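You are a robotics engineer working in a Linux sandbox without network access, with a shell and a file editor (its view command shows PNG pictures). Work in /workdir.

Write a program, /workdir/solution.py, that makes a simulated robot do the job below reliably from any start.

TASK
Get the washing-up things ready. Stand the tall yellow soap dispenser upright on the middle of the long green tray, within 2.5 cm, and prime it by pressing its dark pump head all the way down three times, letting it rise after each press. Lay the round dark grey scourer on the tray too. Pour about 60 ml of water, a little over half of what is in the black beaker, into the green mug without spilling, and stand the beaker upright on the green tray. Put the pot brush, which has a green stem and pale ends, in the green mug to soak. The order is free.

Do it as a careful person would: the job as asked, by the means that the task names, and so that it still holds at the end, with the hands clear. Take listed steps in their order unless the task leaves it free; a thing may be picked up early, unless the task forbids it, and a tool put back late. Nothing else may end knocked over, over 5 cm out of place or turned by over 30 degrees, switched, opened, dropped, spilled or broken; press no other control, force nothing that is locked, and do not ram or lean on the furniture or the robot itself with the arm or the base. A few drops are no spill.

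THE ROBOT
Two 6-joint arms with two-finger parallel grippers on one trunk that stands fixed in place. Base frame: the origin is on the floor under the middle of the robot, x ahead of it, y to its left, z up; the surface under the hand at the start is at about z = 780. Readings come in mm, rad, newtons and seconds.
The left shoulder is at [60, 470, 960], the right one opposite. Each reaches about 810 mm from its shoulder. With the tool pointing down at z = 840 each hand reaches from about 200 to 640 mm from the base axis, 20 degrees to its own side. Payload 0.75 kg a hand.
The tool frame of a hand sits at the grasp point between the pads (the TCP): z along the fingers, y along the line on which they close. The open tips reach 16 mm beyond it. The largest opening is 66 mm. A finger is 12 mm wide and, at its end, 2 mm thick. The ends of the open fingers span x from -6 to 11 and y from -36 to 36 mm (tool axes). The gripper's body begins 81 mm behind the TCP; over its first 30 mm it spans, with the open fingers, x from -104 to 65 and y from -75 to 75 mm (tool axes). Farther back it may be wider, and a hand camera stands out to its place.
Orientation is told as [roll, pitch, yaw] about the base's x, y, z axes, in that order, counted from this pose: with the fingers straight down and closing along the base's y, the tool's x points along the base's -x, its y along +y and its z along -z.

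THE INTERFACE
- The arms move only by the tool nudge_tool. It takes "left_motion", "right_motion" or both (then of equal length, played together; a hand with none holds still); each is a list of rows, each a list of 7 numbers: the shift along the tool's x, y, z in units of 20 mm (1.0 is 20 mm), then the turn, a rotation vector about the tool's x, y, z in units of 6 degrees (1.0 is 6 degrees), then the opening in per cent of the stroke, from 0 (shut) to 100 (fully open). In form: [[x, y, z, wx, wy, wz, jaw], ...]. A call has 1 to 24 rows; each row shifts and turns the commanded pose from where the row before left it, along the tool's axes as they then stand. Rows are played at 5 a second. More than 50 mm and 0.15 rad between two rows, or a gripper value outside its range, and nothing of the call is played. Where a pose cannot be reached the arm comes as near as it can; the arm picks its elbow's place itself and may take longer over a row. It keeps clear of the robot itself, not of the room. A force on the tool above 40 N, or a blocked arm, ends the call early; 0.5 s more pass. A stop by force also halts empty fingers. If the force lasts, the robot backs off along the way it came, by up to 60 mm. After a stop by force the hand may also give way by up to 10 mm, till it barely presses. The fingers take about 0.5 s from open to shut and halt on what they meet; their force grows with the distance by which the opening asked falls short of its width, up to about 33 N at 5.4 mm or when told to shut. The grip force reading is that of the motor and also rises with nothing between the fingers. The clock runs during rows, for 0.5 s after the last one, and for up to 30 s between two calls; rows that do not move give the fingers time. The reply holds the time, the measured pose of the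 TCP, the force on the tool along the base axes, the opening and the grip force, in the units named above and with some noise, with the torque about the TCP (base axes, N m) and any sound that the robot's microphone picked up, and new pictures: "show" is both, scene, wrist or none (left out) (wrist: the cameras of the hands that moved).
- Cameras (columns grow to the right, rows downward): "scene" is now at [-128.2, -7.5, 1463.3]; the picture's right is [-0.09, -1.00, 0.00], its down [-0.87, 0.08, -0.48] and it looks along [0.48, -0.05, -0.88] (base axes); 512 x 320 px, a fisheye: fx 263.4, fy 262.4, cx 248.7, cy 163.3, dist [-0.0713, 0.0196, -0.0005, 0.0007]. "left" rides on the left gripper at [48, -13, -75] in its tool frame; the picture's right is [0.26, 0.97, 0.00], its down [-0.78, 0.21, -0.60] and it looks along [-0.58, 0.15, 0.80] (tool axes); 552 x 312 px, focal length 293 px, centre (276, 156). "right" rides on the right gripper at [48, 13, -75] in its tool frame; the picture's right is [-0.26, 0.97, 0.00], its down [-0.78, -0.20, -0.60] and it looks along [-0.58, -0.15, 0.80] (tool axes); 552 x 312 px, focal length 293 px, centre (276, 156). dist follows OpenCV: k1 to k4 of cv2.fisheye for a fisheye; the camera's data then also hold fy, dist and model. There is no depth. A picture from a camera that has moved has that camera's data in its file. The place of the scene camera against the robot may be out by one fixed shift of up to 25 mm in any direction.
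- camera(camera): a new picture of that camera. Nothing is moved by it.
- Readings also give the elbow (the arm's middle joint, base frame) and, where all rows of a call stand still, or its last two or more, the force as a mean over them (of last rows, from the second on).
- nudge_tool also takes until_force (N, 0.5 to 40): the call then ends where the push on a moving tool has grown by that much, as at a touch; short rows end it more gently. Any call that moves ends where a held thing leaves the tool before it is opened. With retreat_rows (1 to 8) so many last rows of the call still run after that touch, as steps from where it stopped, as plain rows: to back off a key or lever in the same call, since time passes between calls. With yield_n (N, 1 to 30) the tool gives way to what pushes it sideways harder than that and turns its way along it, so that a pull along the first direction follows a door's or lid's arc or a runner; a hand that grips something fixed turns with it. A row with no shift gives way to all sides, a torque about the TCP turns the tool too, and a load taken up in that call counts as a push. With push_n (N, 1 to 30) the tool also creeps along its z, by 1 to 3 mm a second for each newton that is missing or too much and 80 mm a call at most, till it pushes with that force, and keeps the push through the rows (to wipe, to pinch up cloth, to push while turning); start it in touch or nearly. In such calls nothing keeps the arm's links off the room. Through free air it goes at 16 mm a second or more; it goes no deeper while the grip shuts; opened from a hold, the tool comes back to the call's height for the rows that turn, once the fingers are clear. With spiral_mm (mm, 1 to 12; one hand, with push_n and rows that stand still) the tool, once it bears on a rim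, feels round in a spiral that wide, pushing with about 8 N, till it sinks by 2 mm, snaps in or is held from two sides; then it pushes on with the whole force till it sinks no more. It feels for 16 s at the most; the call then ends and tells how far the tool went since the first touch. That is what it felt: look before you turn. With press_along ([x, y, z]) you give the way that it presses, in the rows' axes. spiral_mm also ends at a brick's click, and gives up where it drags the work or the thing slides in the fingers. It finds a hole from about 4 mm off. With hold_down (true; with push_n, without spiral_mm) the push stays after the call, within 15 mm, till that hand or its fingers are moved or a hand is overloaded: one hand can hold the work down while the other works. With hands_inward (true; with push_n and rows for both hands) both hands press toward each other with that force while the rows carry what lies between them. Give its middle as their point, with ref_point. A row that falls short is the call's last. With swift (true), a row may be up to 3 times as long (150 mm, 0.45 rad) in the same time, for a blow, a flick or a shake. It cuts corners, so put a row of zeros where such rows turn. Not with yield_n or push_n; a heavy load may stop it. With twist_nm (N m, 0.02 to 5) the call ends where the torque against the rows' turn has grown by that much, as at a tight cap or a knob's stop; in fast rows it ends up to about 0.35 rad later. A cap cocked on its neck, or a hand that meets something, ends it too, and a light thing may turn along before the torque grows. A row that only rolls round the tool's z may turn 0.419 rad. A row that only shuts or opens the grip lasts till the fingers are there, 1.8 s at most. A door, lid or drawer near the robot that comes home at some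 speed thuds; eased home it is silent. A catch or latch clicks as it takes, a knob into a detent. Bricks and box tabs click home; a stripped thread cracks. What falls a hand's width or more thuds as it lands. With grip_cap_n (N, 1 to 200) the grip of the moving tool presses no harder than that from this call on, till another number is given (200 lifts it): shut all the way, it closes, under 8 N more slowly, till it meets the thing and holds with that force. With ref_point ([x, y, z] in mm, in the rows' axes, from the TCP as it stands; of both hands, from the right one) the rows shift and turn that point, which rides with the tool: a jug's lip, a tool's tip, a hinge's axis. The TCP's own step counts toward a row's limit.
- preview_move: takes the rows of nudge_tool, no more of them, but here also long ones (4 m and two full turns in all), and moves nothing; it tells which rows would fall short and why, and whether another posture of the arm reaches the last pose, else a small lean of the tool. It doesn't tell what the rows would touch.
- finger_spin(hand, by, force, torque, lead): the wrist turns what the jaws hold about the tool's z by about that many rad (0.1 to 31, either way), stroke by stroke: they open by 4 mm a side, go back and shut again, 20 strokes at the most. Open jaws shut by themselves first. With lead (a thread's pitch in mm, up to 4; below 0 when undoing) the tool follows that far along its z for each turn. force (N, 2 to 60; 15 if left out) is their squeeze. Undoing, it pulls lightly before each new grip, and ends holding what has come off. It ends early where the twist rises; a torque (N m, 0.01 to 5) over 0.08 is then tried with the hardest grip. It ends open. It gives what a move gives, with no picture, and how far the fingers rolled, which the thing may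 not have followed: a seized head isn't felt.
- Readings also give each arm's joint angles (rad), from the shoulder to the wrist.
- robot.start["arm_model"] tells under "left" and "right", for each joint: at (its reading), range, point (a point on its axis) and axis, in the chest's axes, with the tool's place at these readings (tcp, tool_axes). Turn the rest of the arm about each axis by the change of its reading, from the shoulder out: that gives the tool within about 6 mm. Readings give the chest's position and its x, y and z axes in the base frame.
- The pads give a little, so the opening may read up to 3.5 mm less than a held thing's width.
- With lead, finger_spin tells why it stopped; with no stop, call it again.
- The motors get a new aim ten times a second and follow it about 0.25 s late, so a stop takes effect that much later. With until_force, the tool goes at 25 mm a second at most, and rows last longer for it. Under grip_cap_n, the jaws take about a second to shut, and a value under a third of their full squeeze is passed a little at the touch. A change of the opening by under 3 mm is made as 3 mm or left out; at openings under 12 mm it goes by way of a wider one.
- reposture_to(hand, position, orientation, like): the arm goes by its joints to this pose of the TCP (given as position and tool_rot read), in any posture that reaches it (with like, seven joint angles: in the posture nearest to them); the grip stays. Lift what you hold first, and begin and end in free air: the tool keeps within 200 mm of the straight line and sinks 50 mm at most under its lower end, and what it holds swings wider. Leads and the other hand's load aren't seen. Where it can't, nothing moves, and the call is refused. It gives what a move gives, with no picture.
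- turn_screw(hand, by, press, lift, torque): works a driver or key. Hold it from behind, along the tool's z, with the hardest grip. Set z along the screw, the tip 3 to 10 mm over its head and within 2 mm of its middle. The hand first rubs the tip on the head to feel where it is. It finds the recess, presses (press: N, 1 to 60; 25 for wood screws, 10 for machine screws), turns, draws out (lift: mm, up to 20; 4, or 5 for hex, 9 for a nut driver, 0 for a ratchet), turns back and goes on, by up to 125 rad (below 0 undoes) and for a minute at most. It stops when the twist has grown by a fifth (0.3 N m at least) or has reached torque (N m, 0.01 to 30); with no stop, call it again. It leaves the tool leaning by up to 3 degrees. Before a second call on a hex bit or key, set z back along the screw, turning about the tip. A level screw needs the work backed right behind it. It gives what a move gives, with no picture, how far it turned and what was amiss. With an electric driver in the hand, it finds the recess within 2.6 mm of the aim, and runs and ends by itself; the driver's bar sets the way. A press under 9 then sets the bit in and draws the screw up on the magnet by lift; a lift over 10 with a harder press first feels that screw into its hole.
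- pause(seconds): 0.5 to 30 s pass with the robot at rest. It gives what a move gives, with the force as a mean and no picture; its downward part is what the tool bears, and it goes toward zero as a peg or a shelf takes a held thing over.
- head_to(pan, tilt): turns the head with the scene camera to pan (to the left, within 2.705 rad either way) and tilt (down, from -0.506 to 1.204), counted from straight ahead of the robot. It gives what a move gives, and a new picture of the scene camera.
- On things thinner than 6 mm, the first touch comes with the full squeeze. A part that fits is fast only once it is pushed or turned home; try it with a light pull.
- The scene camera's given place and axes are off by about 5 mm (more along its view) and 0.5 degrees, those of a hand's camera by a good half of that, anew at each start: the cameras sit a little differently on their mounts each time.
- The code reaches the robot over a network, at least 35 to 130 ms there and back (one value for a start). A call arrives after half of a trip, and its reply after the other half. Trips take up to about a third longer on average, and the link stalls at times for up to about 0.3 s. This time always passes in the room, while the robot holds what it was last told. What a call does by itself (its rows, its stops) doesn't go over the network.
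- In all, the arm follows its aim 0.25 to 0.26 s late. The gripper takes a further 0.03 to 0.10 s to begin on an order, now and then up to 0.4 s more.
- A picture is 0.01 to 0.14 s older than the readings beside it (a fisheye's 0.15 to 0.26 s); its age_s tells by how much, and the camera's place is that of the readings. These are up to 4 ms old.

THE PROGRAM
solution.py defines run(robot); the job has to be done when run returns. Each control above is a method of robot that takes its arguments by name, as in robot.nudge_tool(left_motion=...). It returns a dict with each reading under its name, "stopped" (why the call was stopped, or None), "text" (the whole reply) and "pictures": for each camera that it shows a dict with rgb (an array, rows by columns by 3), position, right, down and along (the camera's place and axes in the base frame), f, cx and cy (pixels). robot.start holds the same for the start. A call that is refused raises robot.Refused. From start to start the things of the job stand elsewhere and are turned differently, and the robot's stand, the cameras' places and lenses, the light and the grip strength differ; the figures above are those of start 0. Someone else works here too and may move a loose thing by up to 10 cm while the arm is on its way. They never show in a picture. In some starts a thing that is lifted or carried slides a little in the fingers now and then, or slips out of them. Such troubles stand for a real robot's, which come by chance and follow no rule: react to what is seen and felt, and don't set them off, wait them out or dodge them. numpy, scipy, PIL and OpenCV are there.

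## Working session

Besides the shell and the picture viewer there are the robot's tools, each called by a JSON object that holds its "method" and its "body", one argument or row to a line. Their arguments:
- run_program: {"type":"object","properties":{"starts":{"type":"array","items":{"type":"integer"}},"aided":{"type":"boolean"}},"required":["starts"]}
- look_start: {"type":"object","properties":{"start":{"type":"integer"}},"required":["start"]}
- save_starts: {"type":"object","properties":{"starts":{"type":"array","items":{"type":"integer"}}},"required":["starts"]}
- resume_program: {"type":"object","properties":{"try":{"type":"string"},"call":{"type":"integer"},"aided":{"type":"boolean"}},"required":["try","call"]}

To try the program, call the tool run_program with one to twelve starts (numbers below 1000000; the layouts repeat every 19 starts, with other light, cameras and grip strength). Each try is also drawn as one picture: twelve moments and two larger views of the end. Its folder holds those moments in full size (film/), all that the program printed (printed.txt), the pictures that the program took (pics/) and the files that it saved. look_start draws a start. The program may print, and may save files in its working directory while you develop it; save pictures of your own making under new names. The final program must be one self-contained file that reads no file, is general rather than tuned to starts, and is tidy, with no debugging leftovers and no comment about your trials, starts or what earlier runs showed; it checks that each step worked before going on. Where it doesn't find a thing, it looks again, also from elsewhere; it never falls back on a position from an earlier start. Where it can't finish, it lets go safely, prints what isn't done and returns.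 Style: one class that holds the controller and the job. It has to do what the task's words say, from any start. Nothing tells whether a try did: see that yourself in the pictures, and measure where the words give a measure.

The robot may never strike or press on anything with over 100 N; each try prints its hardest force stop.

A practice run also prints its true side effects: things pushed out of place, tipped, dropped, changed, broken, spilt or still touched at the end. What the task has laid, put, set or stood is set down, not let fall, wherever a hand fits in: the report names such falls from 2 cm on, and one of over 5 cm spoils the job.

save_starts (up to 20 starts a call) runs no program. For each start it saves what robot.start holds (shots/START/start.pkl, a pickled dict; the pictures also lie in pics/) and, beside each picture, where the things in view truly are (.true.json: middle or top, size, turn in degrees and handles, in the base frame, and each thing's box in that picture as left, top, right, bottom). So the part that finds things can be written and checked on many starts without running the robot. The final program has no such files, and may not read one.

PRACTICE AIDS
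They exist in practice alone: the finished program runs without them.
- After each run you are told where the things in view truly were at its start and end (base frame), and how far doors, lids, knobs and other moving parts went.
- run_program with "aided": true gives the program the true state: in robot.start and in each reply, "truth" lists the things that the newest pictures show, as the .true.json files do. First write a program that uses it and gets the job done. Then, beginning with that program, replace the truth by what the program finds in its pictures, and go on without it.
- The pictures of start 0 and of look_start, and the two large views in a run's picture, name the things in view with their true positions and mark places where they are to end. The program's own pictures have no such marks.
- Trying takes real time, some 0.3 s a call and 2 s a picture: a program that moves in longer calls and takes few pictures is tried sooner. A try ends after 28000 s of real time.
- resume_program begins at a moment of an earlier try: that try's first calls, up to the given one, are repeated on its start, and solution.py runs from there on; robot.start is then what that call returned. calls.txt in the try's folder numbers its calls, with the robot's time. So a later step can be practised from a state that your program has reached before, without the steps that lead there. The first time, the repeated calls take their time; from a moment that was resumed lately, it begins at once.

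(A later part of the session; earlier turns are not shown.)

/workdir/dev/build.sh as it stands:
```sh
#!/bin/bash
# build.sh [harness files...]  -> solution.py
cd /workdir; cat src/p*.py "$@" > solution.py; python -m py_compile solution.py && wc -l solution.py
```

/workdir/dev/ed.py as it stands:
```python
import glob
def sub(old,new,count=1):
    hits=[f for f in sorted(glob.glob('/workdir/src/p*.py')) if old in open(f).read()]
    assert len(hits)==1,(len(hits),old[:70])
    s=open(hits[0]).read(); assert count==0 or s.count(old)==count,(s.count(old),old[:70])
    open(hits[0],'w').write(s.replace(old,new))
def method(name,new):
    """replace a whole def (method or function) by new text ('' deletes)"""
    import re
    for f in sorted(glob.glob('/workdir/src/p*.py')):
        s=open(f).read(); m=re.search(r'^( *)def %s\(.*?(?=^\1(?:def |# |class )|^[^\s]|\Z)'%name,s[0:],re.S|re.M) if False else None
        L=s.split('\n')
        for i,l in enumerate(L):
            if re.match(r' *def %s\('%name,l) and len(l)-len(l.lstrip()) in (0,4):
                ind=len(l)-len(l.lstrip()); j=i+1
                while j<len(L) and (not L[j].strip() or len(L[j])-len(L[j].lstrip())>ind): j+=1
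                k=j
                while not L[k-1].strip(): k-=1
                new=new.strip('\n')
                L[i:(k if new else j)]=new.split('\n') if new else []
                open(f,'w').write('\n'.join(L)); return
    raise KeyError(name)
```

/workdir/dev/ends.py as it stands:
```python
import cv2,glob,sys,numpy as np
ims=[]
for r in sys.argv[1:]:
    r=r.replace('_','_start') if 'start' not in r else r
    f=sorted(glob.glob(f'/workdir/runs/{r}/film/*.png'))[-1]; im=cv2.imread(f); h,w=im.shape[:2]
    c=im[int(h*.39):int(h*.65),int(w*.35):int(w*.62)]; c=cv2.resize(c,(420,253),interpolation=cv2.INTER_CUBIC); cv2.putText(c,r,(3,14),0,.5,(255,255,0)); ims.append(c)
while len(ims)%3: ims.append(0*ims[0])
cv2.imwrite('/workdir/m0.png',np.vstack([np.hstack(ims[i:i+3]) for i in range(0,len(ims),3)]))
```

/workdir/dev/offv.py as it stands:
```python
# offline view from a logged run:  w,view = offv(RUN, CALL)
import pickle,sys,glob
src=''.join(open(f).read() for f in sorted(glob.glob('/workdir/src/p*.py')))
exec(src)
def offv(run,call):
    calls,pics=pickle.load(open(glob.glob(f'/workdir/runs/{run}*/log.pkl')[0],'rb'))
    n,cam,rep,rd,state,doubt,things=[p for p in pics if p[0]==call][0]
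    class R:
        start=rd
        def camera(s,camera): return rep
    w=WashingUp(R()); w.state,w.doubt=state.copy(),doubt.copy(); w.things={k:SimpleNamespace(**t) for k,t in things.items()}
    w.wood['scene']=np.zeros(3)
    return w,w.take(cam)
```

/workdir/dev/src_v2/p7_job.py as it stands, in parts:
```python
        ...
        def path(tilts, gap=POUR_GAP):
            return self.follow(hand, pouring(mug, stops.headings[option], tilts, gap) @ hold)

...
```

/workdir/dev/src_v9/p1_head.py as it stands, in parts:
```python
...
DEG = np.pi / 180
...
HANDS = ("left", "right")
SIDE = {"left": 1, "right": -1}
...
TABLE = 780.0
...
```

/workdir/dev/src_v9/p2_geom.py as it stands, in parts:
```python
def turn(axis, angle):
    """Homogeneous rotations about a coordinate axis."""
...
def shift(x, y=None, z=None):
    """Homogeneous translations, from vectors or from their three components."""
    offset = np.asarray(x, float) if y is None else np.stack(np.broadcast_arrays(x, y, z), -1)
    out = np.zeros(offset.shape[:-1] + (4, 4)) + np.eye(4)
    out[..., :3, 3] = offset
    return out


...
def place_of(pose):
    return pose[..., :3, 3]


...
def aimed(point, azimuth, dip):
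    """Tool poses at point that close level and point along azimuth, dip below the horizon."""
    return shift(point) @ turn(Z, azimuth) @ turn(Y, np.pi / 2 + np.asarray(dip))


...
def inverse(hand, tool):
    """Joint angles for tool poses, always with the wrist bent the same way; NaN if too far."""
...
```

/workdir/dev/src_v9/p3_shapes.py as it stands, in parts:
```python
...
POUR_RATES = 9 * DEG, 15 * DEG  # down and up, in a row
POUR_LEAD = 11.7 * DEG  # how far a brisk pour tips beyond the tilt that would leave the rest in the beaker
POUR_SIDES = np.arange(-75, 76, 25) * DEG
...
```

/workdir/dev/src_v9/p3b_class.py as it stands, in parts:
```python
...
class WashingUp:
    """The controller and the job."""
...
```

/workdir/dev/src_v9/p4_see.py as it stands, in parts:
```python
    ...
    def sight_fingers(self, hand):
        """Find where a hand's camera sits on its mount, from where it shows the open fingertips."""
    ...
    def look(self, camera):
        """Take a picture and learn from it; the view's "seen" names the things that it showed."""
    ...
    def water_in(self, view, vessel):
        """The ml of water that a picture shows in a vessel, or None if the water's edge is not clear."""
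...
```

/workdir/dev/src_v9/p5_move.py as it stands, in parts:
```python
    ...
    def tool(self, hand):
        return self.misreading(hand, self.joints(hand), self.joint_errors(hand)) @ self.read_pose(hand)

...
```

```bash
cd /workdir; export OMP_NUM_THREADS=1 OPENBLAS_NUM_THREADS=1; python - <<'E'
exec(open('/workdir/dev/ed.py').read())
sub('POUR_LEAD = 11.7 * DEG','POUR_LEAD = 12.7 * DEG')
E
dev/build.sh; mkdir -p dev/src_v10; cp src/*.py dev/src_v10/; python -c "print([s%19 for s in range(409,421)])"
```

```text
1694 solution.py
[10, 11, 12, 13, 14, 15, 16, 17, 18, 0, 1, 2]
```

{"method": "run_program", "body": {
  "starts": [409,410,411,412,413,414,415,416,417,418],
  "aided": false
}}

```text
start 409: the program ran to its end; ended at 356 s after 225 calls; force stops 0; side effects: none; picture: runs/078_start409/film.png
truly, at the start (base frame, mm): soap dispenser middle [497.0, 68.0, 887.0], turned -95.0 degrees; sponge tray middle [605.0, -39.0, 788.0], turned 99.0 degrees; soap pump middle [480.0, 70.0, 1024.0], slid to -0.0 (shut 0.0, open 14.0); steel scourer middle [478.0, -216.0, 793.0], turned 74.0 degrees; beaker middle [324.0, 103.0, 823.0], turned -50.0 degrees; tea mug middle [408.0, -58.0, 828.0], turned -11.0 degrees; pot brush middle [291.0, -201.0, 839.0], turned 134.0 degrees; water jug middle [350.0, 409.0, 845.0], turned -90.0 degrees; rice measure middle [540.0, 470.0, 815.0], turned -90.0 degrees
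truly, at the end (base frame, mm): soap dispenser middle [608.0, -39.0, 891.0], turned -131.0 degrees; sponge tray middle [606.0, -39.0, 788.0], turned 99.0 degrees; soap pump middle [595.0, -27.0, 1028.0], slid to -0.0 (shut 0.0, open 14.0); steel scourer middle [615.0, -110.0, 797.0], turned 118.0 degrees; beaker middle [587.0, 39.0, 827.0], turned -20.0 degrees; tea mug middle [409.0, -58.0, 828.0], turned -11.0 degrees; pot brush middle [393.0, -53.0, 843.0], turned 51.0 degrees; water jug middle [350.0, 409.0, 845.0], turned -90.0 degrees
truly, parts that move: soap pump slides from 0 (shut) to 14 (open) mm: -0 at the start, -0 to 14 on the way, -0 at the end; table stove knob turns from 0 (shut) to 150 (open) degrees: 0 at the start, 0 to 0 on the way, 0 at the end; cartridge lock lever slides from 0 (shut) to 28 (open) mm: 27.7 at the start, 27.7 to 27.7 on the way, 27.7 at the end; cartridge cover turns from 0 (shut) to 115 (open) degrees: -0 at the start, -0 to -0 on the way, -0 at the end; rice cooker lid turns from 0 (shut) to 100 (open) degrees: -0 at the start, -0 to -0 on the way, -0 at the end; sesame mill crank turns from 0 (shut) to 360 (open) degrees: -0 at the start, -0 to -0 on the way, -0 at the end
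Trying again: the scourer is no longer where it was.
All is done; the mug holds about 62 ml.

start 410: the program ran to its end; ended at 335 s after 227 calls; force stops 0; side effects: none; picture: runs/078_start410/film.png
truly, at the start (base frame, mm): soap dispenser middle [573.0, 164.0, 887.0], turned -92.0 degrees; sponge tray middle [623.0, -52.0, 788.0], turned 83.0 degrees; soap pump middle [556.0, 164.0, 1024.0], slid to -0.0 (shut 0.0, open 14.0); steel scourer middle [467.0, -350.0, 793.0], turned 74.0 degrees; beaker middle [392.0, 73.0, 823.0], turned -120.0 degrees; tea mug middle [363.0, -190.0, 828.0], turned -124.0 degrees; pot brush middle [372.0, -386.0, 839.0], turned 174.0 degrees; water jug middle [400.0, 409.0, 845.0], turned -90.0 degrees
truly, at the end (base frame, mm): soap dispenser middle [630.0, -53.0, 891.0], turned -139.0 degrees; sponge tray middle [623.0, -52.0, 788.0], turned 83.0 degrees; soap pump middle [618.0, -39.0, 1028.0], slid to -0.0 (shut 0.0, open 14.0); steel scourer middle [613.0, -125.0, 797.0], turned 78.0 degrees; beaker middle [634.0, 23.0, 827.0], turned -107.0 degrees; tea mug middle [363.0, -190.0, 828.0], turned -124.0 degrees; pot brush middle [371.0, -176.0, 843.0], turned -136.0 degrees; water jug middle [400.0, 409.0, 845.0], turned -90.0 degrees
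truly, parts that move: soap pump slides from 0 (shut) to 14 (open) mm: -0 at the start, -0 to 14 on the way, -0 at the end; rice cooker cook key slides from 0 (shut) to 2 (open) mm: -0 at the start, -0 to -0 on the way, -0 at the end; table stove knob turns from 0 (shut) to 150 (open) degrees: 0 at the start, 0 to 0 on the way, 0 at the end; cartridge lock lever slides from 0 (shut) to 28 (open) mm: 27.7 at the start, 27.7 to 27.7 on the way, 27.7 at the end; cartridge cover turns from 0 (shut) to 115 (open) degrees: -0 at the start, -0 to -0 on the way, -0 at the end; rice cooker lid turns from 0 (shut) to 100 (open) degrees: -0 at the start, -0 to -0 on the way, -0 at the end; sesame mill crank turns from 0 (shut) to 360 (open) degrees: -0 at the start, -0 to -0 on the way, -0 at the end
All is done; the mug holds about 63 ml.

start 411: the program ran to its end; ended at 340 s after 230 calls; force stops 0; side effects: none; picture: runs/078_start411/film.png
truly, at the start (base frame, mm): soap dispenser middle [434.0, 283.0, 887.0], turned 130.0 degrees; sponge tray middle [639.0, 58.0, 788.0], turned -82.0 degrees; soap pump middle [447.0, 294.0, 1024.0], slid to -0.0 (shut 0.0, open 14.0); steel scourer middle [508.0, -302.0, 793.0], turned -176.0 degrees; beaker middle [448.0, 190.0, 823.0], turned -97.0 degrees; tea mug middle [399.0, -39.0, 828.0], turned -136.0 degrees; pot brush middle [324.0, -240.0, 839.0], turned -61.0 degrees; water jug middle [400.0, 459.0, 845.0], turned -90.0 degrees
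truly, at the end (base frame, mm): soap dispenser middle [644.0, 49.0, 891.0], turned 157.0 degrees; sponge tray middle [640.0, 58.0, 788.0], turned -82.0 degrees; soap pump middle [651.0, 65.0, 1028.0], slid to -0.0 (shut 0.0, open 14.0); steel scourer middle [649.0, -8.0, 797.0], turned 143.0 degrees; beaker middle [627.0, 134.0, 827.0], turned -67.0 degrees; tea mug middle [399.0, -39.0, 828.0], turned -136.0 degrees; pot brush middle [407.0, -26.0, 843.0], turned -104.0 degrees; water jug middle [400.0, 459.0, 845.0], turned -90.0 degrees
truly, parts that move: soap pump slides from 0 (shut) to 14 (open) mm: -0 at the start, -0 to 14 on the way, -0 at the end; table stove knob turns from 0 (shut) to 150 (open) degrees: 0 at the start, 0 to 0 on the way, 0 at the end; cartridge lock lever slides from 0 (shut) to 28 (open) mm: 27.7 at the start, 27.7 to 27.7 on the way, 27.7 at the end; cartridge cover turns from 0 (shut) to 115 (open) degrees: -0 at the start, -0 to -0 on the way, -0 at the end; rice cooker cook key slides from 0 (shut) to 2 (open) mm: -0 at the start, -0 to -0 on the way, -0 at the end; rice cooker lid turns from 0 (shut) to 100 (open) degrees: -0 at the start, -0 to -0 on the way, -0 at the end
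Trying again: the scourer is no longer where it was.
All is done; the mug holds about 62 ml.

start 412: the program ran to its end; ended at 452 s after 305 calls; force stops 0; side effects: none; picture: runs/078_start412/film.png
truly, at the start (base frame, mm): soap dispenser middle [518.0, 232.0, 887.0], turned -137.0 degrees; sponge tray middle [581.0, 19.0, 788.0], turned -104.0 degrees; soap pump middle [506.0, 245.0, 1024.0], slid to -0.0 (shut 0.0, open 14.0); steel scourer middle [355.0, -93.0, 793.0], turned -85.0 degrees; beaker middle [395.0, 254.0, 823.0], turned -168.0 degrees; tea mug middle [390.0, 34.0, 828.0], turned 103.0 degrees; pot brush middle [387.0, -260.0, 839.0], turned 106.0 degrees; small pot middle [350.0, -750.0, 818.0], turned -90.0 degrees
truly, at the end (base frame, mm): soap dispenser middle [590.0, 21.0, 891.0], turned -150.0 degrees; sponge tray middle [583.0, 20.0, 788.0], turned -104.0 degrees; soap pump middle [581.0, 36.0, 1028.0], slid to -0.0 (shut 0.0, open 14.0); steel scourer middle [562.0, -52.0, 797.0], turned -84.0 degrees; beaker middle [602.0, 85.0, 827.0], turned -144.0 degrees; tea mug middle [390.0, 34.0, 828.0], turned 103.0 degrees; pot brush middle [394.0, 20.0, 843.0], turned 78.0 degrees; water jug middle [350.0, 510.0, 845.0], turned -90.0 degrees
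truly, parts that move: soap pump slides from 0 (shut) to 14 (open) mm: -0 at the start, -0 to 14 on the way, -0 at the end; table stove knob turns from 0 (shut) to 150 (open) degrees: 0 at the start, 0 to 0 on the way, 0 at the end; cartridge lock lever slides from 0 (shut) to 28 (open) mm: 27.7 at the start, 27.7 to 27.7 on the way, 27.7 at the end; cartridge cover turns from 0 (shut) to 115 (open) degrees: -0 at the start, -0 to -0 on the way, -0 at the end; sesame mill crank turns from 0 (shut) to 360 (open) degrees: -0 at the start, -0 to -0 on the way, -0 at the end; salad spinner lid turns from 0 (shut) to 100 (open) degrees: -0 at the start, -0 to -0 on the way, -0 at the end; rice cooker cook key slides from 0 (shut) to 2 (open) mm: -0 at the start, -0 to -0 on the way, -0 at the end; rice cooker lid turns from 0 (shut) to 100 (open) degrees: -0 at the start, -0 to -0 on the way, -0 at the end
Trying again: the beaker has slid in the fingers.
All is done; the mug holds about 68 ml.

start 413: the program ran to its end; ended at 336 s after 225 calls; force stops 0; side effects: none; picture: runs/078_start413/film.png
truly, at the start (base frame, mm): soap dispenser middle [445.0, 168.0, 887.0], turned 162.0 degrees; sponge tray middle [594.0, -17.0, 788.0], turned -69.0 degrees; soap pump middle [450.0, 184.0, 1024.0], slid to -0.0 (shut 0.0, open 14.0); steel scourer middle [477.0, -363.0, 793.0], turned 121.0 degrees; beaker middle [377.0, 61.0, 823.0], turned -41.0 degrees; tea mug middle [406.0, -93.0, 828.0], turned -71.0 degrees; pot brush middle [295.0, -188.0, 839.0], turned 66.0 degrees; water jug middle [400.0, 410.0, 845.0], turned -90.0 degrees
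truly, at the end (base frame, mm): soap dispenser middle [599.0, -19.0, 891.0], turned 169.0 degrees; sponge tray middle [595.0, -17.0, 788.0], turned -69.0 degrees; soap pump middle [602.0, -2.0, 1028.0], slid to -0.0 (shut 0.0, open 14.0); steel scourer middle [620.0, -83.0, 797.0], turned 118.0 degrees; beaker middle [568.0, 54.0, 827.0], turned 11.0 degrees; tea mug middle [407.0, -92.0, 828.0], turned -72.0 degrees; pot brush middle [403.0, -79.0, 843.0], turned -23.0 degrees; water jug middle [400.0, 410.0, 845.0], turned -90.0 degrees
truly, parts that move: soap pump slides from 0 (shut) to 14 (open) mm: -0 at the start, -0 to 14 on the way, -0 at the end; table stove knob turns from 0 (shut) to 150 (open) degrees: 0 at the start, 0 to 0 on the way, 0 at the end; cartridge lock lever slides from 0 (shut) to 28 (open) mm: 27.7 at the start, 27.7 to 27.7 on the way, 27.7 at the end; cartridge cover turns from 0 (shut) to 115 (open) degrees: -0 at the start, -0 to -0 on the way, -0 at the end; rice cooker cook key slides from 0 (shut) to 2 (open) mm: -0 at the start, -0 to -0 on the way, -0 at the end; rice cooker lid turns from 0 (shut) to 100 (open) degrees: -0 at the start, -0 to -0 on the way, -0 at the end
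All is done; the mug holds about 60 ml.

start 414: the program ran to its end; ended at 353 s after 232 calls; force stops 0; side effects: none; picture: runs/078_start414/film.png
truly, at the start (base frame, mm): soap dispenser middle [528.0, 331.0, 887.0], turned -101.0 degrees; sponge tray middle [608.0, 22.0, 788.0], turned -75.0 degrees; soap pump middle [511.0, 334.0, 1024.0], slid to -0.0 (shut 0.0, open 14.0); steel scourer middle [528.0, -202.0, 793.0], turned 24.0 degrees; beaker middle [400.0, 95.0, 823.0], turned -150.0 degrees; tea mug middle [422.0, -26.0, 828.0], turned -95.0 degrees; pot brush middle [363.0, -130.0, 839.0], turned -74.0 degrees; water jug middle [400.0, 510.0, 845.0], turned -90.0 degrees; floor fan vanes middle [12.0, -736.0, 990.0], turned to 0.0 degrees (shut 0.0, open 180.0)
truly, at the end (base frame, mm): soap dispenser middle [612.0, 17.0, 891.0], turned -135.0 degrees; sponge tray middle [608.0, 22.0, 788.0], turned -75.0 degrees; soap pump middle [600.0, 29.0, 1028.0], slid to -0.0 (shut 0.0, open 14.0); steel scourer middle [625.0, -44.0, 797.0], turned 6.0 degrees; beaker middle [588.0, 92.0, 827.0], turned -113.0 degrees; tea mug middle [422.0, -26.0, 828.0], turned -95.0 degrees; pot brush middle [421.0, -11.0, 843.0], turned -64.0 degrees; water jug middle [400.0, 510.0, 845.0], turned -90.0 degrees; floor fan vanes middle [12.0, -736.0, 990.0], turned to 0.0 degrees (shut 0.0, open 180.0)
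truly, parts that move: soap pump slides from 0 (shut) to 14 (open) mm: -0 at the start, -0 to 14 on the way, -0 at the end; floor fan vanes turns from 0 (shut) to 180 (open) degrees: 0 at the start, 0 to 0 on the way, 0 at the end; table stove knob turns from 0 (shut) to 150 (open) degrees: 0 at the start, 0 to 0 on the way, 0 at the end; cartridge lock lever slides from 0 (shut) to 28 (open) mm: 27.7 at the start, 27.7 to 27.7 on the way, 27.7 at the end; cartridge cover turns from 0 (shut) to 115 (open) degrees: -0 at the start, -0 to -0 on the way, -0 at the end; rice cooker cook key slides from 0 (shut) to 2 (open) mm: -0 at the start, -0 to -0 on the way, -0 at the end; rice cooker lid turns from 0 (shut) to 100 (open) degrees: -0 at the start, -0 to -0 on the way, -0 at the end; sesame mill crank turns from 0 (shut) to 360 (open) degrees: -0 at the start, -0 to -0 on the way, -0 at the end
Trying again: the scourer is no longer where it was.
All is done; the mug holds about 65 ml.

start 415: the program ran to its end; ended at 331 s after 226 calls; force stops 0; side effects: none; picture: runs/078_start415/film.png
truly, at the start (base frame, mm): soap dispenser middle [488.0, 276.0, 887.0], turned -60.0 degrees; sponge tray middle [534.0, 25.0, 788.0], turned -118.0 degrees; soap pump middle [473.0, 267.0, 1024.0], slid to -0.0 (shut 0.0, open 14.0); steel scourer middle [465.0, -319.0, 793.0], turned -103.0 degrees; beaker middle [370.0, 154.0, 823.0], turned 103.0 degrees; tea mug middle [344.0, 0.0, 828.0], turned -107.0 degrees; pot brush middle [386.0, -209.0, 839.0], turned -37.0 degrees
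truly, at the end (base frame, mm): soap dispenser middle [538.0, 22.0, 891.0], turned -68.0 degrees; sponge tray middle [534.0, 25.0, 788.0], turned -118.0 degrees; soap pump middle [522.0, 16.0, 1028.0], slid to -0.0 (shut 0.0, open 14.0); steel scourer middle [502.0, -38.0, 797.0], turned -78.0 degrees; beaker middle [576.0, 99.0, 827.0], turned 97.0 degrees; tea mug middle [344.0, 0.0, 828.0], turned -107.0 degrees; pot brush middle [351.0, 15.0, 843.0], turned 35.0 degrees; water jug middle [350.0, 460.0, 845.0], turned -90.0 degrees
truly, parts that move: soap pump slides from 0 (shut) to 14 (open) mm: -0 at the start, -0 to 14 on the way, -0 at the end; cartridge lock lever slides from 0 (shut) to 28 (open) mm: 27.7 at the start, 27.7 to 27.7 on the way, 27.7 at the end; rice cooker cook key slides from 0 (shut) to 2 (open) mm: -0 at the start, -0 to -0 on the way, -0 at the end; table stove knob turns from 0 (shut) to 150 (open) degrees: 0 at the start, 0 to 0 on the way, 0 at the end; rice cooker lid turns from 0 (shut) to 100 (open) degrees: -0 at the start, -0 to -0 on the way, -0 at the end; cartridge cover turns from 0 (shut) to 115 (open) degrees: -0 at the start, -0 to -0 on the way, -0 at the end
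All is done; the mug holds about 53 ml.

start 416: the program ran to its end; ended at 322 s after 220 calls; force stops 0; side effects: none; picture: runs/078_start416/film.png
truly, at the start (base frame, mm): soap dispenser middle [543.0, 267.0, 887.0], turned 36.0 degrees; sponge tray middle [601.0, 18.0, 788.0], turned -74.0 degrees; soap pump middle [553.0, 253.0, 1024.0], slid to -0.0 (shut 0.0, open 14.0); steel scourer middle [479.0, -250.0, 793.0], turned 84.0 degrees; beaker middle [326.0, 77.0, 823.0], turned -94.0 degrees; tea mug middle [338.0, -89.0, 828.0], turned 168.0 degrees; pot brush middle [396.0, -325.0, 839.0], turned 108.0 degrees; water jug middle [400.0, 460.0, 845.0], turned -90.0 degrees
truly, at the end (base frame, mm): soap dispenser middle [600.0, 13.0, 891.0], turned 31.0 degrees; sponge tray middle [601.0, 18.0, 788.0], turned -74.0 degrees; soap pump middle [609.0, -2.0, 1028.0], slid to -0.0 (shut 0.0, open 14.0); steel scourer middle [621.0, -51.0, 797.0], turned 69.0 degrees; beaker middle [580.0, 91.0, 827.0], turned -50.0 degrees; tea mug middle [338.0, -89.0, 828.0], turned 168.0 degrees; pot brush middle [350.0, -92.0, 843.0], turned 52.0 degrees; water jug middle [400.0, 460.0, 845.0], turned -90.0 degrees
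truly, parts that move: soap pump slides from 0 (shut) to 14 (open) mm: -0 at the start, -0 to 14 on the way, -0 at the end; cartridge lock lever slides from 0 (shut) to 28 (open) mm: 27.7 at the start, 27.7 to 27.7 on the way, 27.7 at the end; table stove knob turns from 0 (shut) to 150 (open) degrees: 0 at the start, 0 to 0 on the way, 0 at the end; rice cooker cook key slides from 0 (shut) to 2 (open) mm: -0 at the start, -0 to -0 on the way, -0 at the end; rice cooker lid turns from 0 (shut) to 100 (open) degrees: -0 at the start, -0 to -0 on the way, -0 at the end; cartridge cover turns from 0 (shut) to 115 (open) degrees: -0 at the start, -0 to -0 on the way, -0 at the end
All is done; the mug holds about 60 ml.

start 417: the program ran to its end; ended at 330 s after 229 calls; force stops 0; side effects: none; picture: runs/078_start417/film.png
truly, at the start (base frame, mm): soap dispenser middle [428.0, 267.0, 887.0], turned -37.0 degrees; sponge tray middle [597.0, 23.0, 788.0], turned 107.0 degrees; soap pump middle [417.0, 253.0, 1024.0], slid to -0.0 (shut 0.0, open 14.0); steel scourer middle [479.0, -219.0, 793.0], turned 1.0 degrees; beaker middle [316.0, 43.0, 823.0], turned -27.0 degrees; tea mug middle [432.0, -30.0, 828.0], turned -91.0 degrees; pot brush middle [552.0, -208.0, 839.0], turned 66.0 degrees
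truly, at the end (base frame, mm): soap dispenser middle [596.0, 24.0, 891.0], turned -36.0 degrees; sponge tray middle [599.0, 24.0, 788.0], turned 108.0 degrees; soap pump middle [586.0, 10.0, 1028.0], slid to -0.0 (shut 0.0, open 14.0); steel scourer middle [617.0, -44.0, 797.0], turned -11.0 degrees; beaker middle [575.0, 100.0, 827.0], turned -16.0 degrees; tea mug middle [432.0, -29.0, 828.0], turned -91.0 degrees; pot brush middle [428.0, -14.0, 843.0], turned 63.0 degrees; water jug middle [400.0, 460.0, 845.0], turned -90.0 degrees
truly, parts that move: soap pump slides from 0 (shut) to 14 (open) mm: -0 at the start, -0 to 14 on the way, -0 at the end; cartridge lock lever slides from 0 (shut) to 28 (open) mm: 27.7 at the start, 27.7 to 27.7 on the way, 27.7 at the end; rice cooker cook key slides from 0 (shut) to 2 (open) mm: -0 at the start, -0 to -0 on the way, -0 at the end; table stove knob turns from 0 (shut) to 150 (open) degrees: 0 at the start, 0 to 0 on the way, 0 at the end; cartridge cover turns from 0 (shut) to 115 (open) degrees: -0 at the start, -0 to -0 on the way, -0 at the end; rice cooker lid turns from 0 (shut) to 100 (open) degrees: -0 at the start, -0 to -0 on the way, -0 at the end
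Trying again: the scourer is no longer where it was.
All is done; the mug holds about 65 ml.

start 418: the program ran to its end; ended at 293 s after 212 calls; force stops 0; side effects: none; picture: runs/078_start418/film.png
truly, at the start (base frame, mm): soap dispenser middle [476.0, 229.0, 887.0], turned 54.0 degrees; sponge tray middle [587.0, 39.0, 788.0], turned -96.0 degrees; soap pump middle [490.0, 219.0, 1024.0], slid to -0.0 (shut 0.0, open 14.0); steel scourer middle [471.0, -138.0, 793.0], turned 129.0 degrees; beaker middle [431.0, 49.0, 823.0], turned -144.0 degrees; tea mug middle [306.0, -39.0, 828.0], turned 158.0 degrees; pot brush middle [238.0, -229.0, 839.0], turned -111.0 degrees; small pot middle [350.0, -750.0, 818.0], turned -90.0 degrees
truly, at the end (base frame, mm): soap dispenser middle [589.0, 38.0, 891.0], turned 21.0 degrees; sponge tray middle [589.0, 41.0, 788.0], turned -95.0 degrees; soap pump middle [596.0, 22.0, 1028.0], slid to -0.0 (shut 0.0, open 14.0); steel scourer middle [578.0, -34.0, 797.0], turned 106.0 degrees; beaker middle [594.0, 114.0, 827.0], turned -118.0 degrees; tea mug middle [306.0, -39.0, 828.0], turned 158.0 degrees; pot brush middle [320.0, -42.0, 843.0], turned -121.0 degrees; water jug middle [350.0, 510.0, 845.0], turned -90.0 degrees
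truly, parts that move: soap pump slides from 0 (shut) to 14 (open) mm: -0 at the start, -0 to 14 on the way, -0 at the end; table stove knob turns from 0 (shut) to 150 (open) degrees: 0 at the start, 0 to 0 on the way, 0 at the end; cartridge lock lever slides from 0 (shut) to 28 (open) mm: 27.7 at the start, 27.7 to 27.7 on the way, 27.7 at the end; cartridge cover turns from 0 (shut) to 115 (open) degrees: -0 at the start, -0 to -0 on the way, -0 at the end; sesame mill crank turns from 0 (shut) to 360 (open) degrees: -0 at the start, -0 to -0 on the way, -0 at the end; rice cooker cook key slides from 0 (shut) to 2 (open) mm: -0 at the start, -0 to -0 on the way, -0 at the end; rice cooker lid turns from 0 (shut) to 100 (open) degrees: -0 at the start, -0 to -0 on the way, -0 at the end
All is done; the mug holds about 61 ml.
```

```bash
cd /workdir; export OMP_NUM_THREADS=1 OPENBLAS_NUM_THREADS=1; python dev/ends.py 078_409 078_410 078_411 078_412 078_413 078_414 078_415 078_416 078_417 078_418; for s in 412 415; do ls runs/078_start$s/pics | grep png | tr '\n' ' ' | sed 's/.png//g; s/scene/s/g; s/left/l/g; s/right/r/g'; echo; grep -n preview runs/078_start$s/calls.txt; done
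```

```text
000_l 000_r 000_s 003_s 004_s 005_l 006_r 008_l 012_r 015_s 017_r 020_r 022_s 023_r 025_r 030_s 034_s 054_s 056_l 059_l 061_l 064_s 065_l 067_l 072_s 077_s 082_s 092_s 111_s 113_l 117_l 119_l 123_s 124_l 126_l 130_s 131_l 134_s 136_r 138_s 139_l 156_s 158_l 160_l 162_l 165_s 166_l 169_l 173_s 177_s 196_s 198_l 200_l 202_l 205_s 206_l 209_l 213_s 215_s 219_s 226_s 243_s 245_r 248_r 250_r 253_s 254_r 256_r 260_s 261_r 265_s 267_l 269_s 270_r 290_s 292_l 295_s 332_s 
70:70 104.8 s preview_move
197:197 303.3 s preview_move
000_l 000_r 000_s 003_s 004_s 005_l 006_r 008_l 012_r 015_s 017_l 020_l 022_l 025_s 026_l 028_l 033_s 037_s 039_r 042_s 047_s 056_s 077_s 079_r 083_r 086_r 088_s 089_r 091_r 096_s 097_r 102_s 104_l 107_s 108_r 128_s 130_r 132_r 135_s 136_r 138_r 142_s 145_s 165_s 167_l 169_l 173_s 174_l 177_l 181_s 182_l 186_s 188_r 190_s 191_l 209_s 212_l 215_s 253_s 
40:40 63.3 s preview_move
```

View /workdir/m0.png

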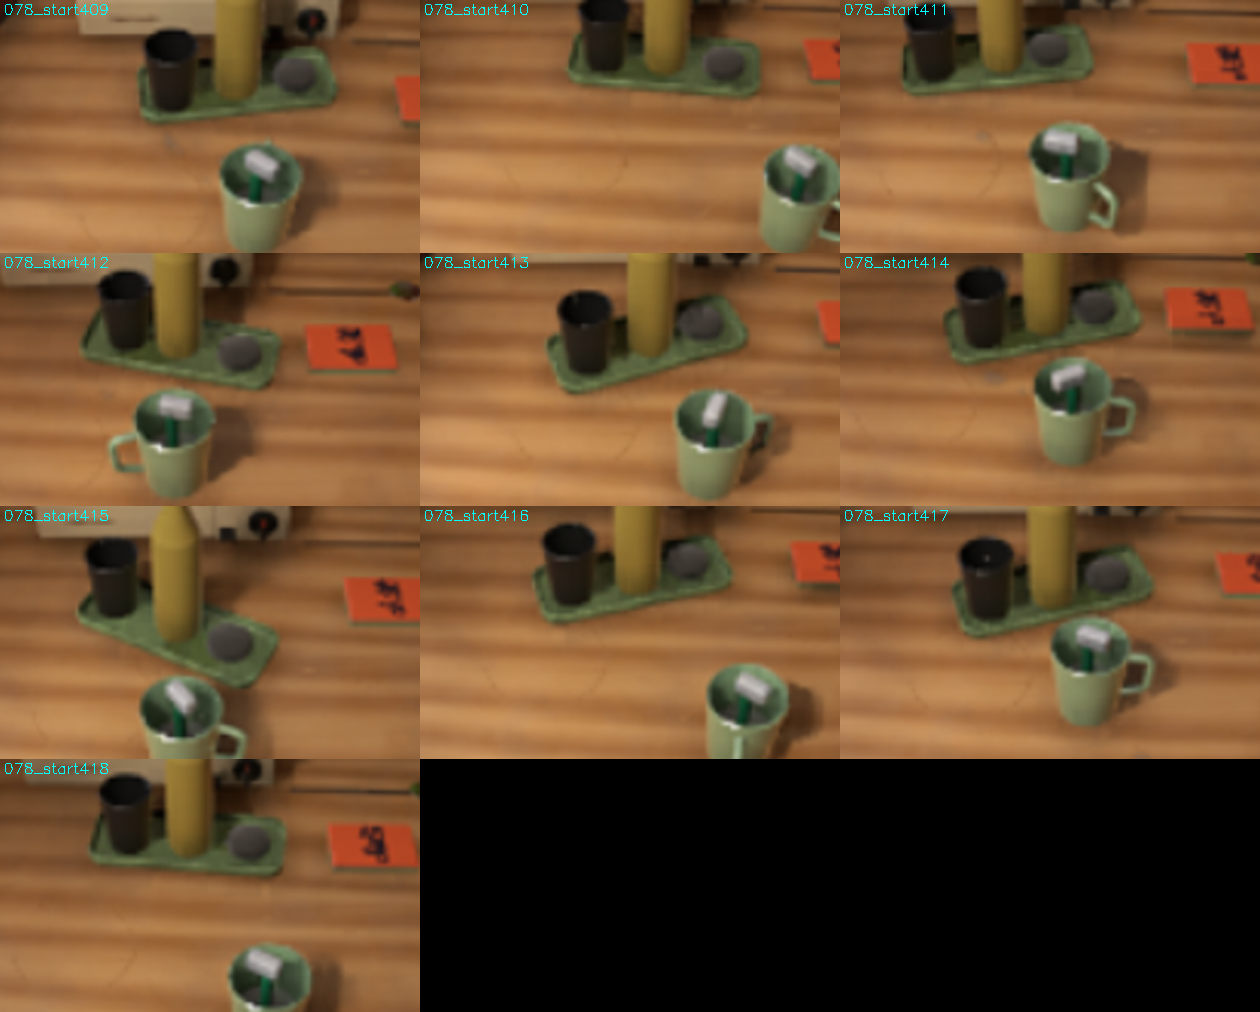

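```bash
cd /workdir; export OMP_NUM_THREADS=1 OPENBLAS_NUM_THREADS=1; python - <<'E'
import cv2,numpy as np
def g(f):
    im=cv2.imread('runs/078_start412/pics/'+f+'.png'); im=cv2.resize(np.uint8(255*(im[10:210,160:390]/255)**.7),None,fx=1.8,fy=1.8,interpolation=cv2.INTER_CUBIC); cv2.putText(im,f,(3,14),0,.5,(255,255,0)); return im
cv2.imwrite('m0.png',np.vstack([np.hstack([g(x) for x in r]) for r in (['061_left','162_left','202_left'],['113_left','160_left','245_right'])]))
E
```

```text
(no output)
```

View /workdir/m0.png

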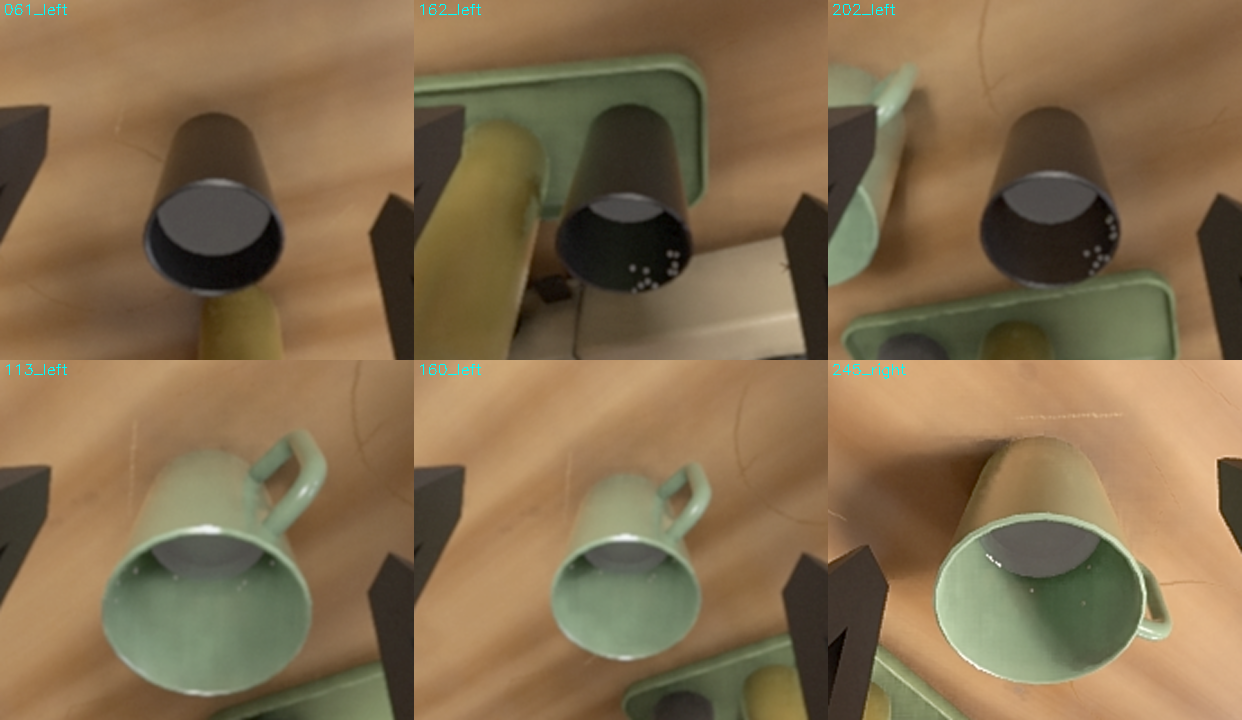

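```bash
cd /workdir; export OMP_NUM_THREADS=1 OPENBLAS_NUM_THREADS=1; cat > dev/raw.py <<'E'
# views from the raw pictures of any run (no log needed): w=rawrun(RUN); v=rawlook(w,'113_left')
import sys,glob,json,os
exec(''.join(open(f).read() for f in sorted(glob.glob('/workdir/src/p*.py'))))
from PIL import Image
def mount(h):
    s=SIDE[h]; m=shift([48,-13*s,-75]); u,_,v=np.linalg.svd(np.column_stack([[.26*s,.97,0],[-.78,.205*s,-.6],[-.58,.15*s,.8]])); m[:3,:3]=u@v; return m
class Raw:
    start={}
    def camera(s,camera): return {'pictures':{camera:s.pic}}
def setarm(w,h,tool):
    w.readings={**w.readings,h+'_joint angles':np.insert(inverse(h,tool),2,0),h+'_position':place_of(tool),h+'_width':66,h+'_tool_rot':Rotation.from_matrix((tool@turn(Y,np.pi))[:3,:3]).as_euler('xyz')}
def load(w,name):
    f=f'{w.dir}/pics/{name}'; p=json.load(open(f+'.json')); p['rgb']=np.array(Image.open(f+'.png').convert('RGB')); w.robot.pic=p; cam=name.split('_')[1]
    for h in HANDS: setarm(w,h,aimed([290,470*SIDE[h],TABLE+400],0,np.pi/2))
    if cam in HANDS:
        g=shift(p['position']); u,_,v=np.linalg.svd(np.column_stack([p['right'],p['down'],p['along']])); g[:3,:3]=u@v; setarm(w,cam,g@np.linalg.inv(mount(cam)))
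    return cam
def rawlook(w,name): return w.look(load(w,name))
def rawrun(run):
    w=WashingUp(Raw()); w.dir='/workdir/runs/'+run; w.names=sorted(os.path.basename(f)[:-4] for f in glob.glob(w.dir+'/pics/*.png'))[4:]
    rawlook(w,w.names[0])
    for n in w.names[1:3]: w.sight_fingers(load(w,n))
    for n in w.names[3:6]: rawlook(w,n)
    return w
E
python - <<'E'
exec(open('/workdir/dev/raw.py').read())
w=rawrun('078_start412')
for n,ves in [('054_scene',''),('056_left',''),('059_left',''),('061_left','beaker'),('111_scene',''),('113_left','mug'),('156_scene',''),('158_left',''),('160_left','mug'),('162_left','beaker'),('196_scene',''),('198_left',''),('200_left','mug'),('202_left','beaker'),('243_scene',''),('245_right','mug'),('248_right','mug')]:
    if n in('054_scene','111_scene','156_scene','196_scene','243_scene'):
        for k in ('scourer','beaker','dispenser'): w.things[k].found=False
    v=rawlook(w,n)
    if ves: print(n,ves,ves in v.seen,w.water_in(v,ves))
E
```

```text
061_left beaker True 113.28858385925942
113_left mug True 47.52739197004281
160_left mug True 47.709418876382706
162_left beaker True 64.89098690847733
200_left mug True 48.88113660446866
202_left beaker True 65.12265913607813
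245_right mug True 67.40744902581118
248_right mug True 69.79024353826394
```

```bash
cd /workdir; ls runs | tail -12; cmp solution.py runs/078_start409/solution.py && echo same; wc -l solution.py; grep -n -i -E "truth|open\(|pickle|imwrite|\.save\(|import " solution.py | head -30
```

```text
077_start307
077_start312
078_start409
078_start410
078_start411
078_start412
078_start413
078_start414
078_start415
078_start416
078_start417
078_start418
same
1694 solution.py
8:import collections
9:import contextlib
10:import itertools
11:from types import SimpleNamespace
13:import cv2
14:import numpy as np
15:from scipy import ndimage
16:from scipy.sparse import csgraph
17:from scipy.spatial.distance import cdist
18:from scipy.spatial.transform import Rotation
```

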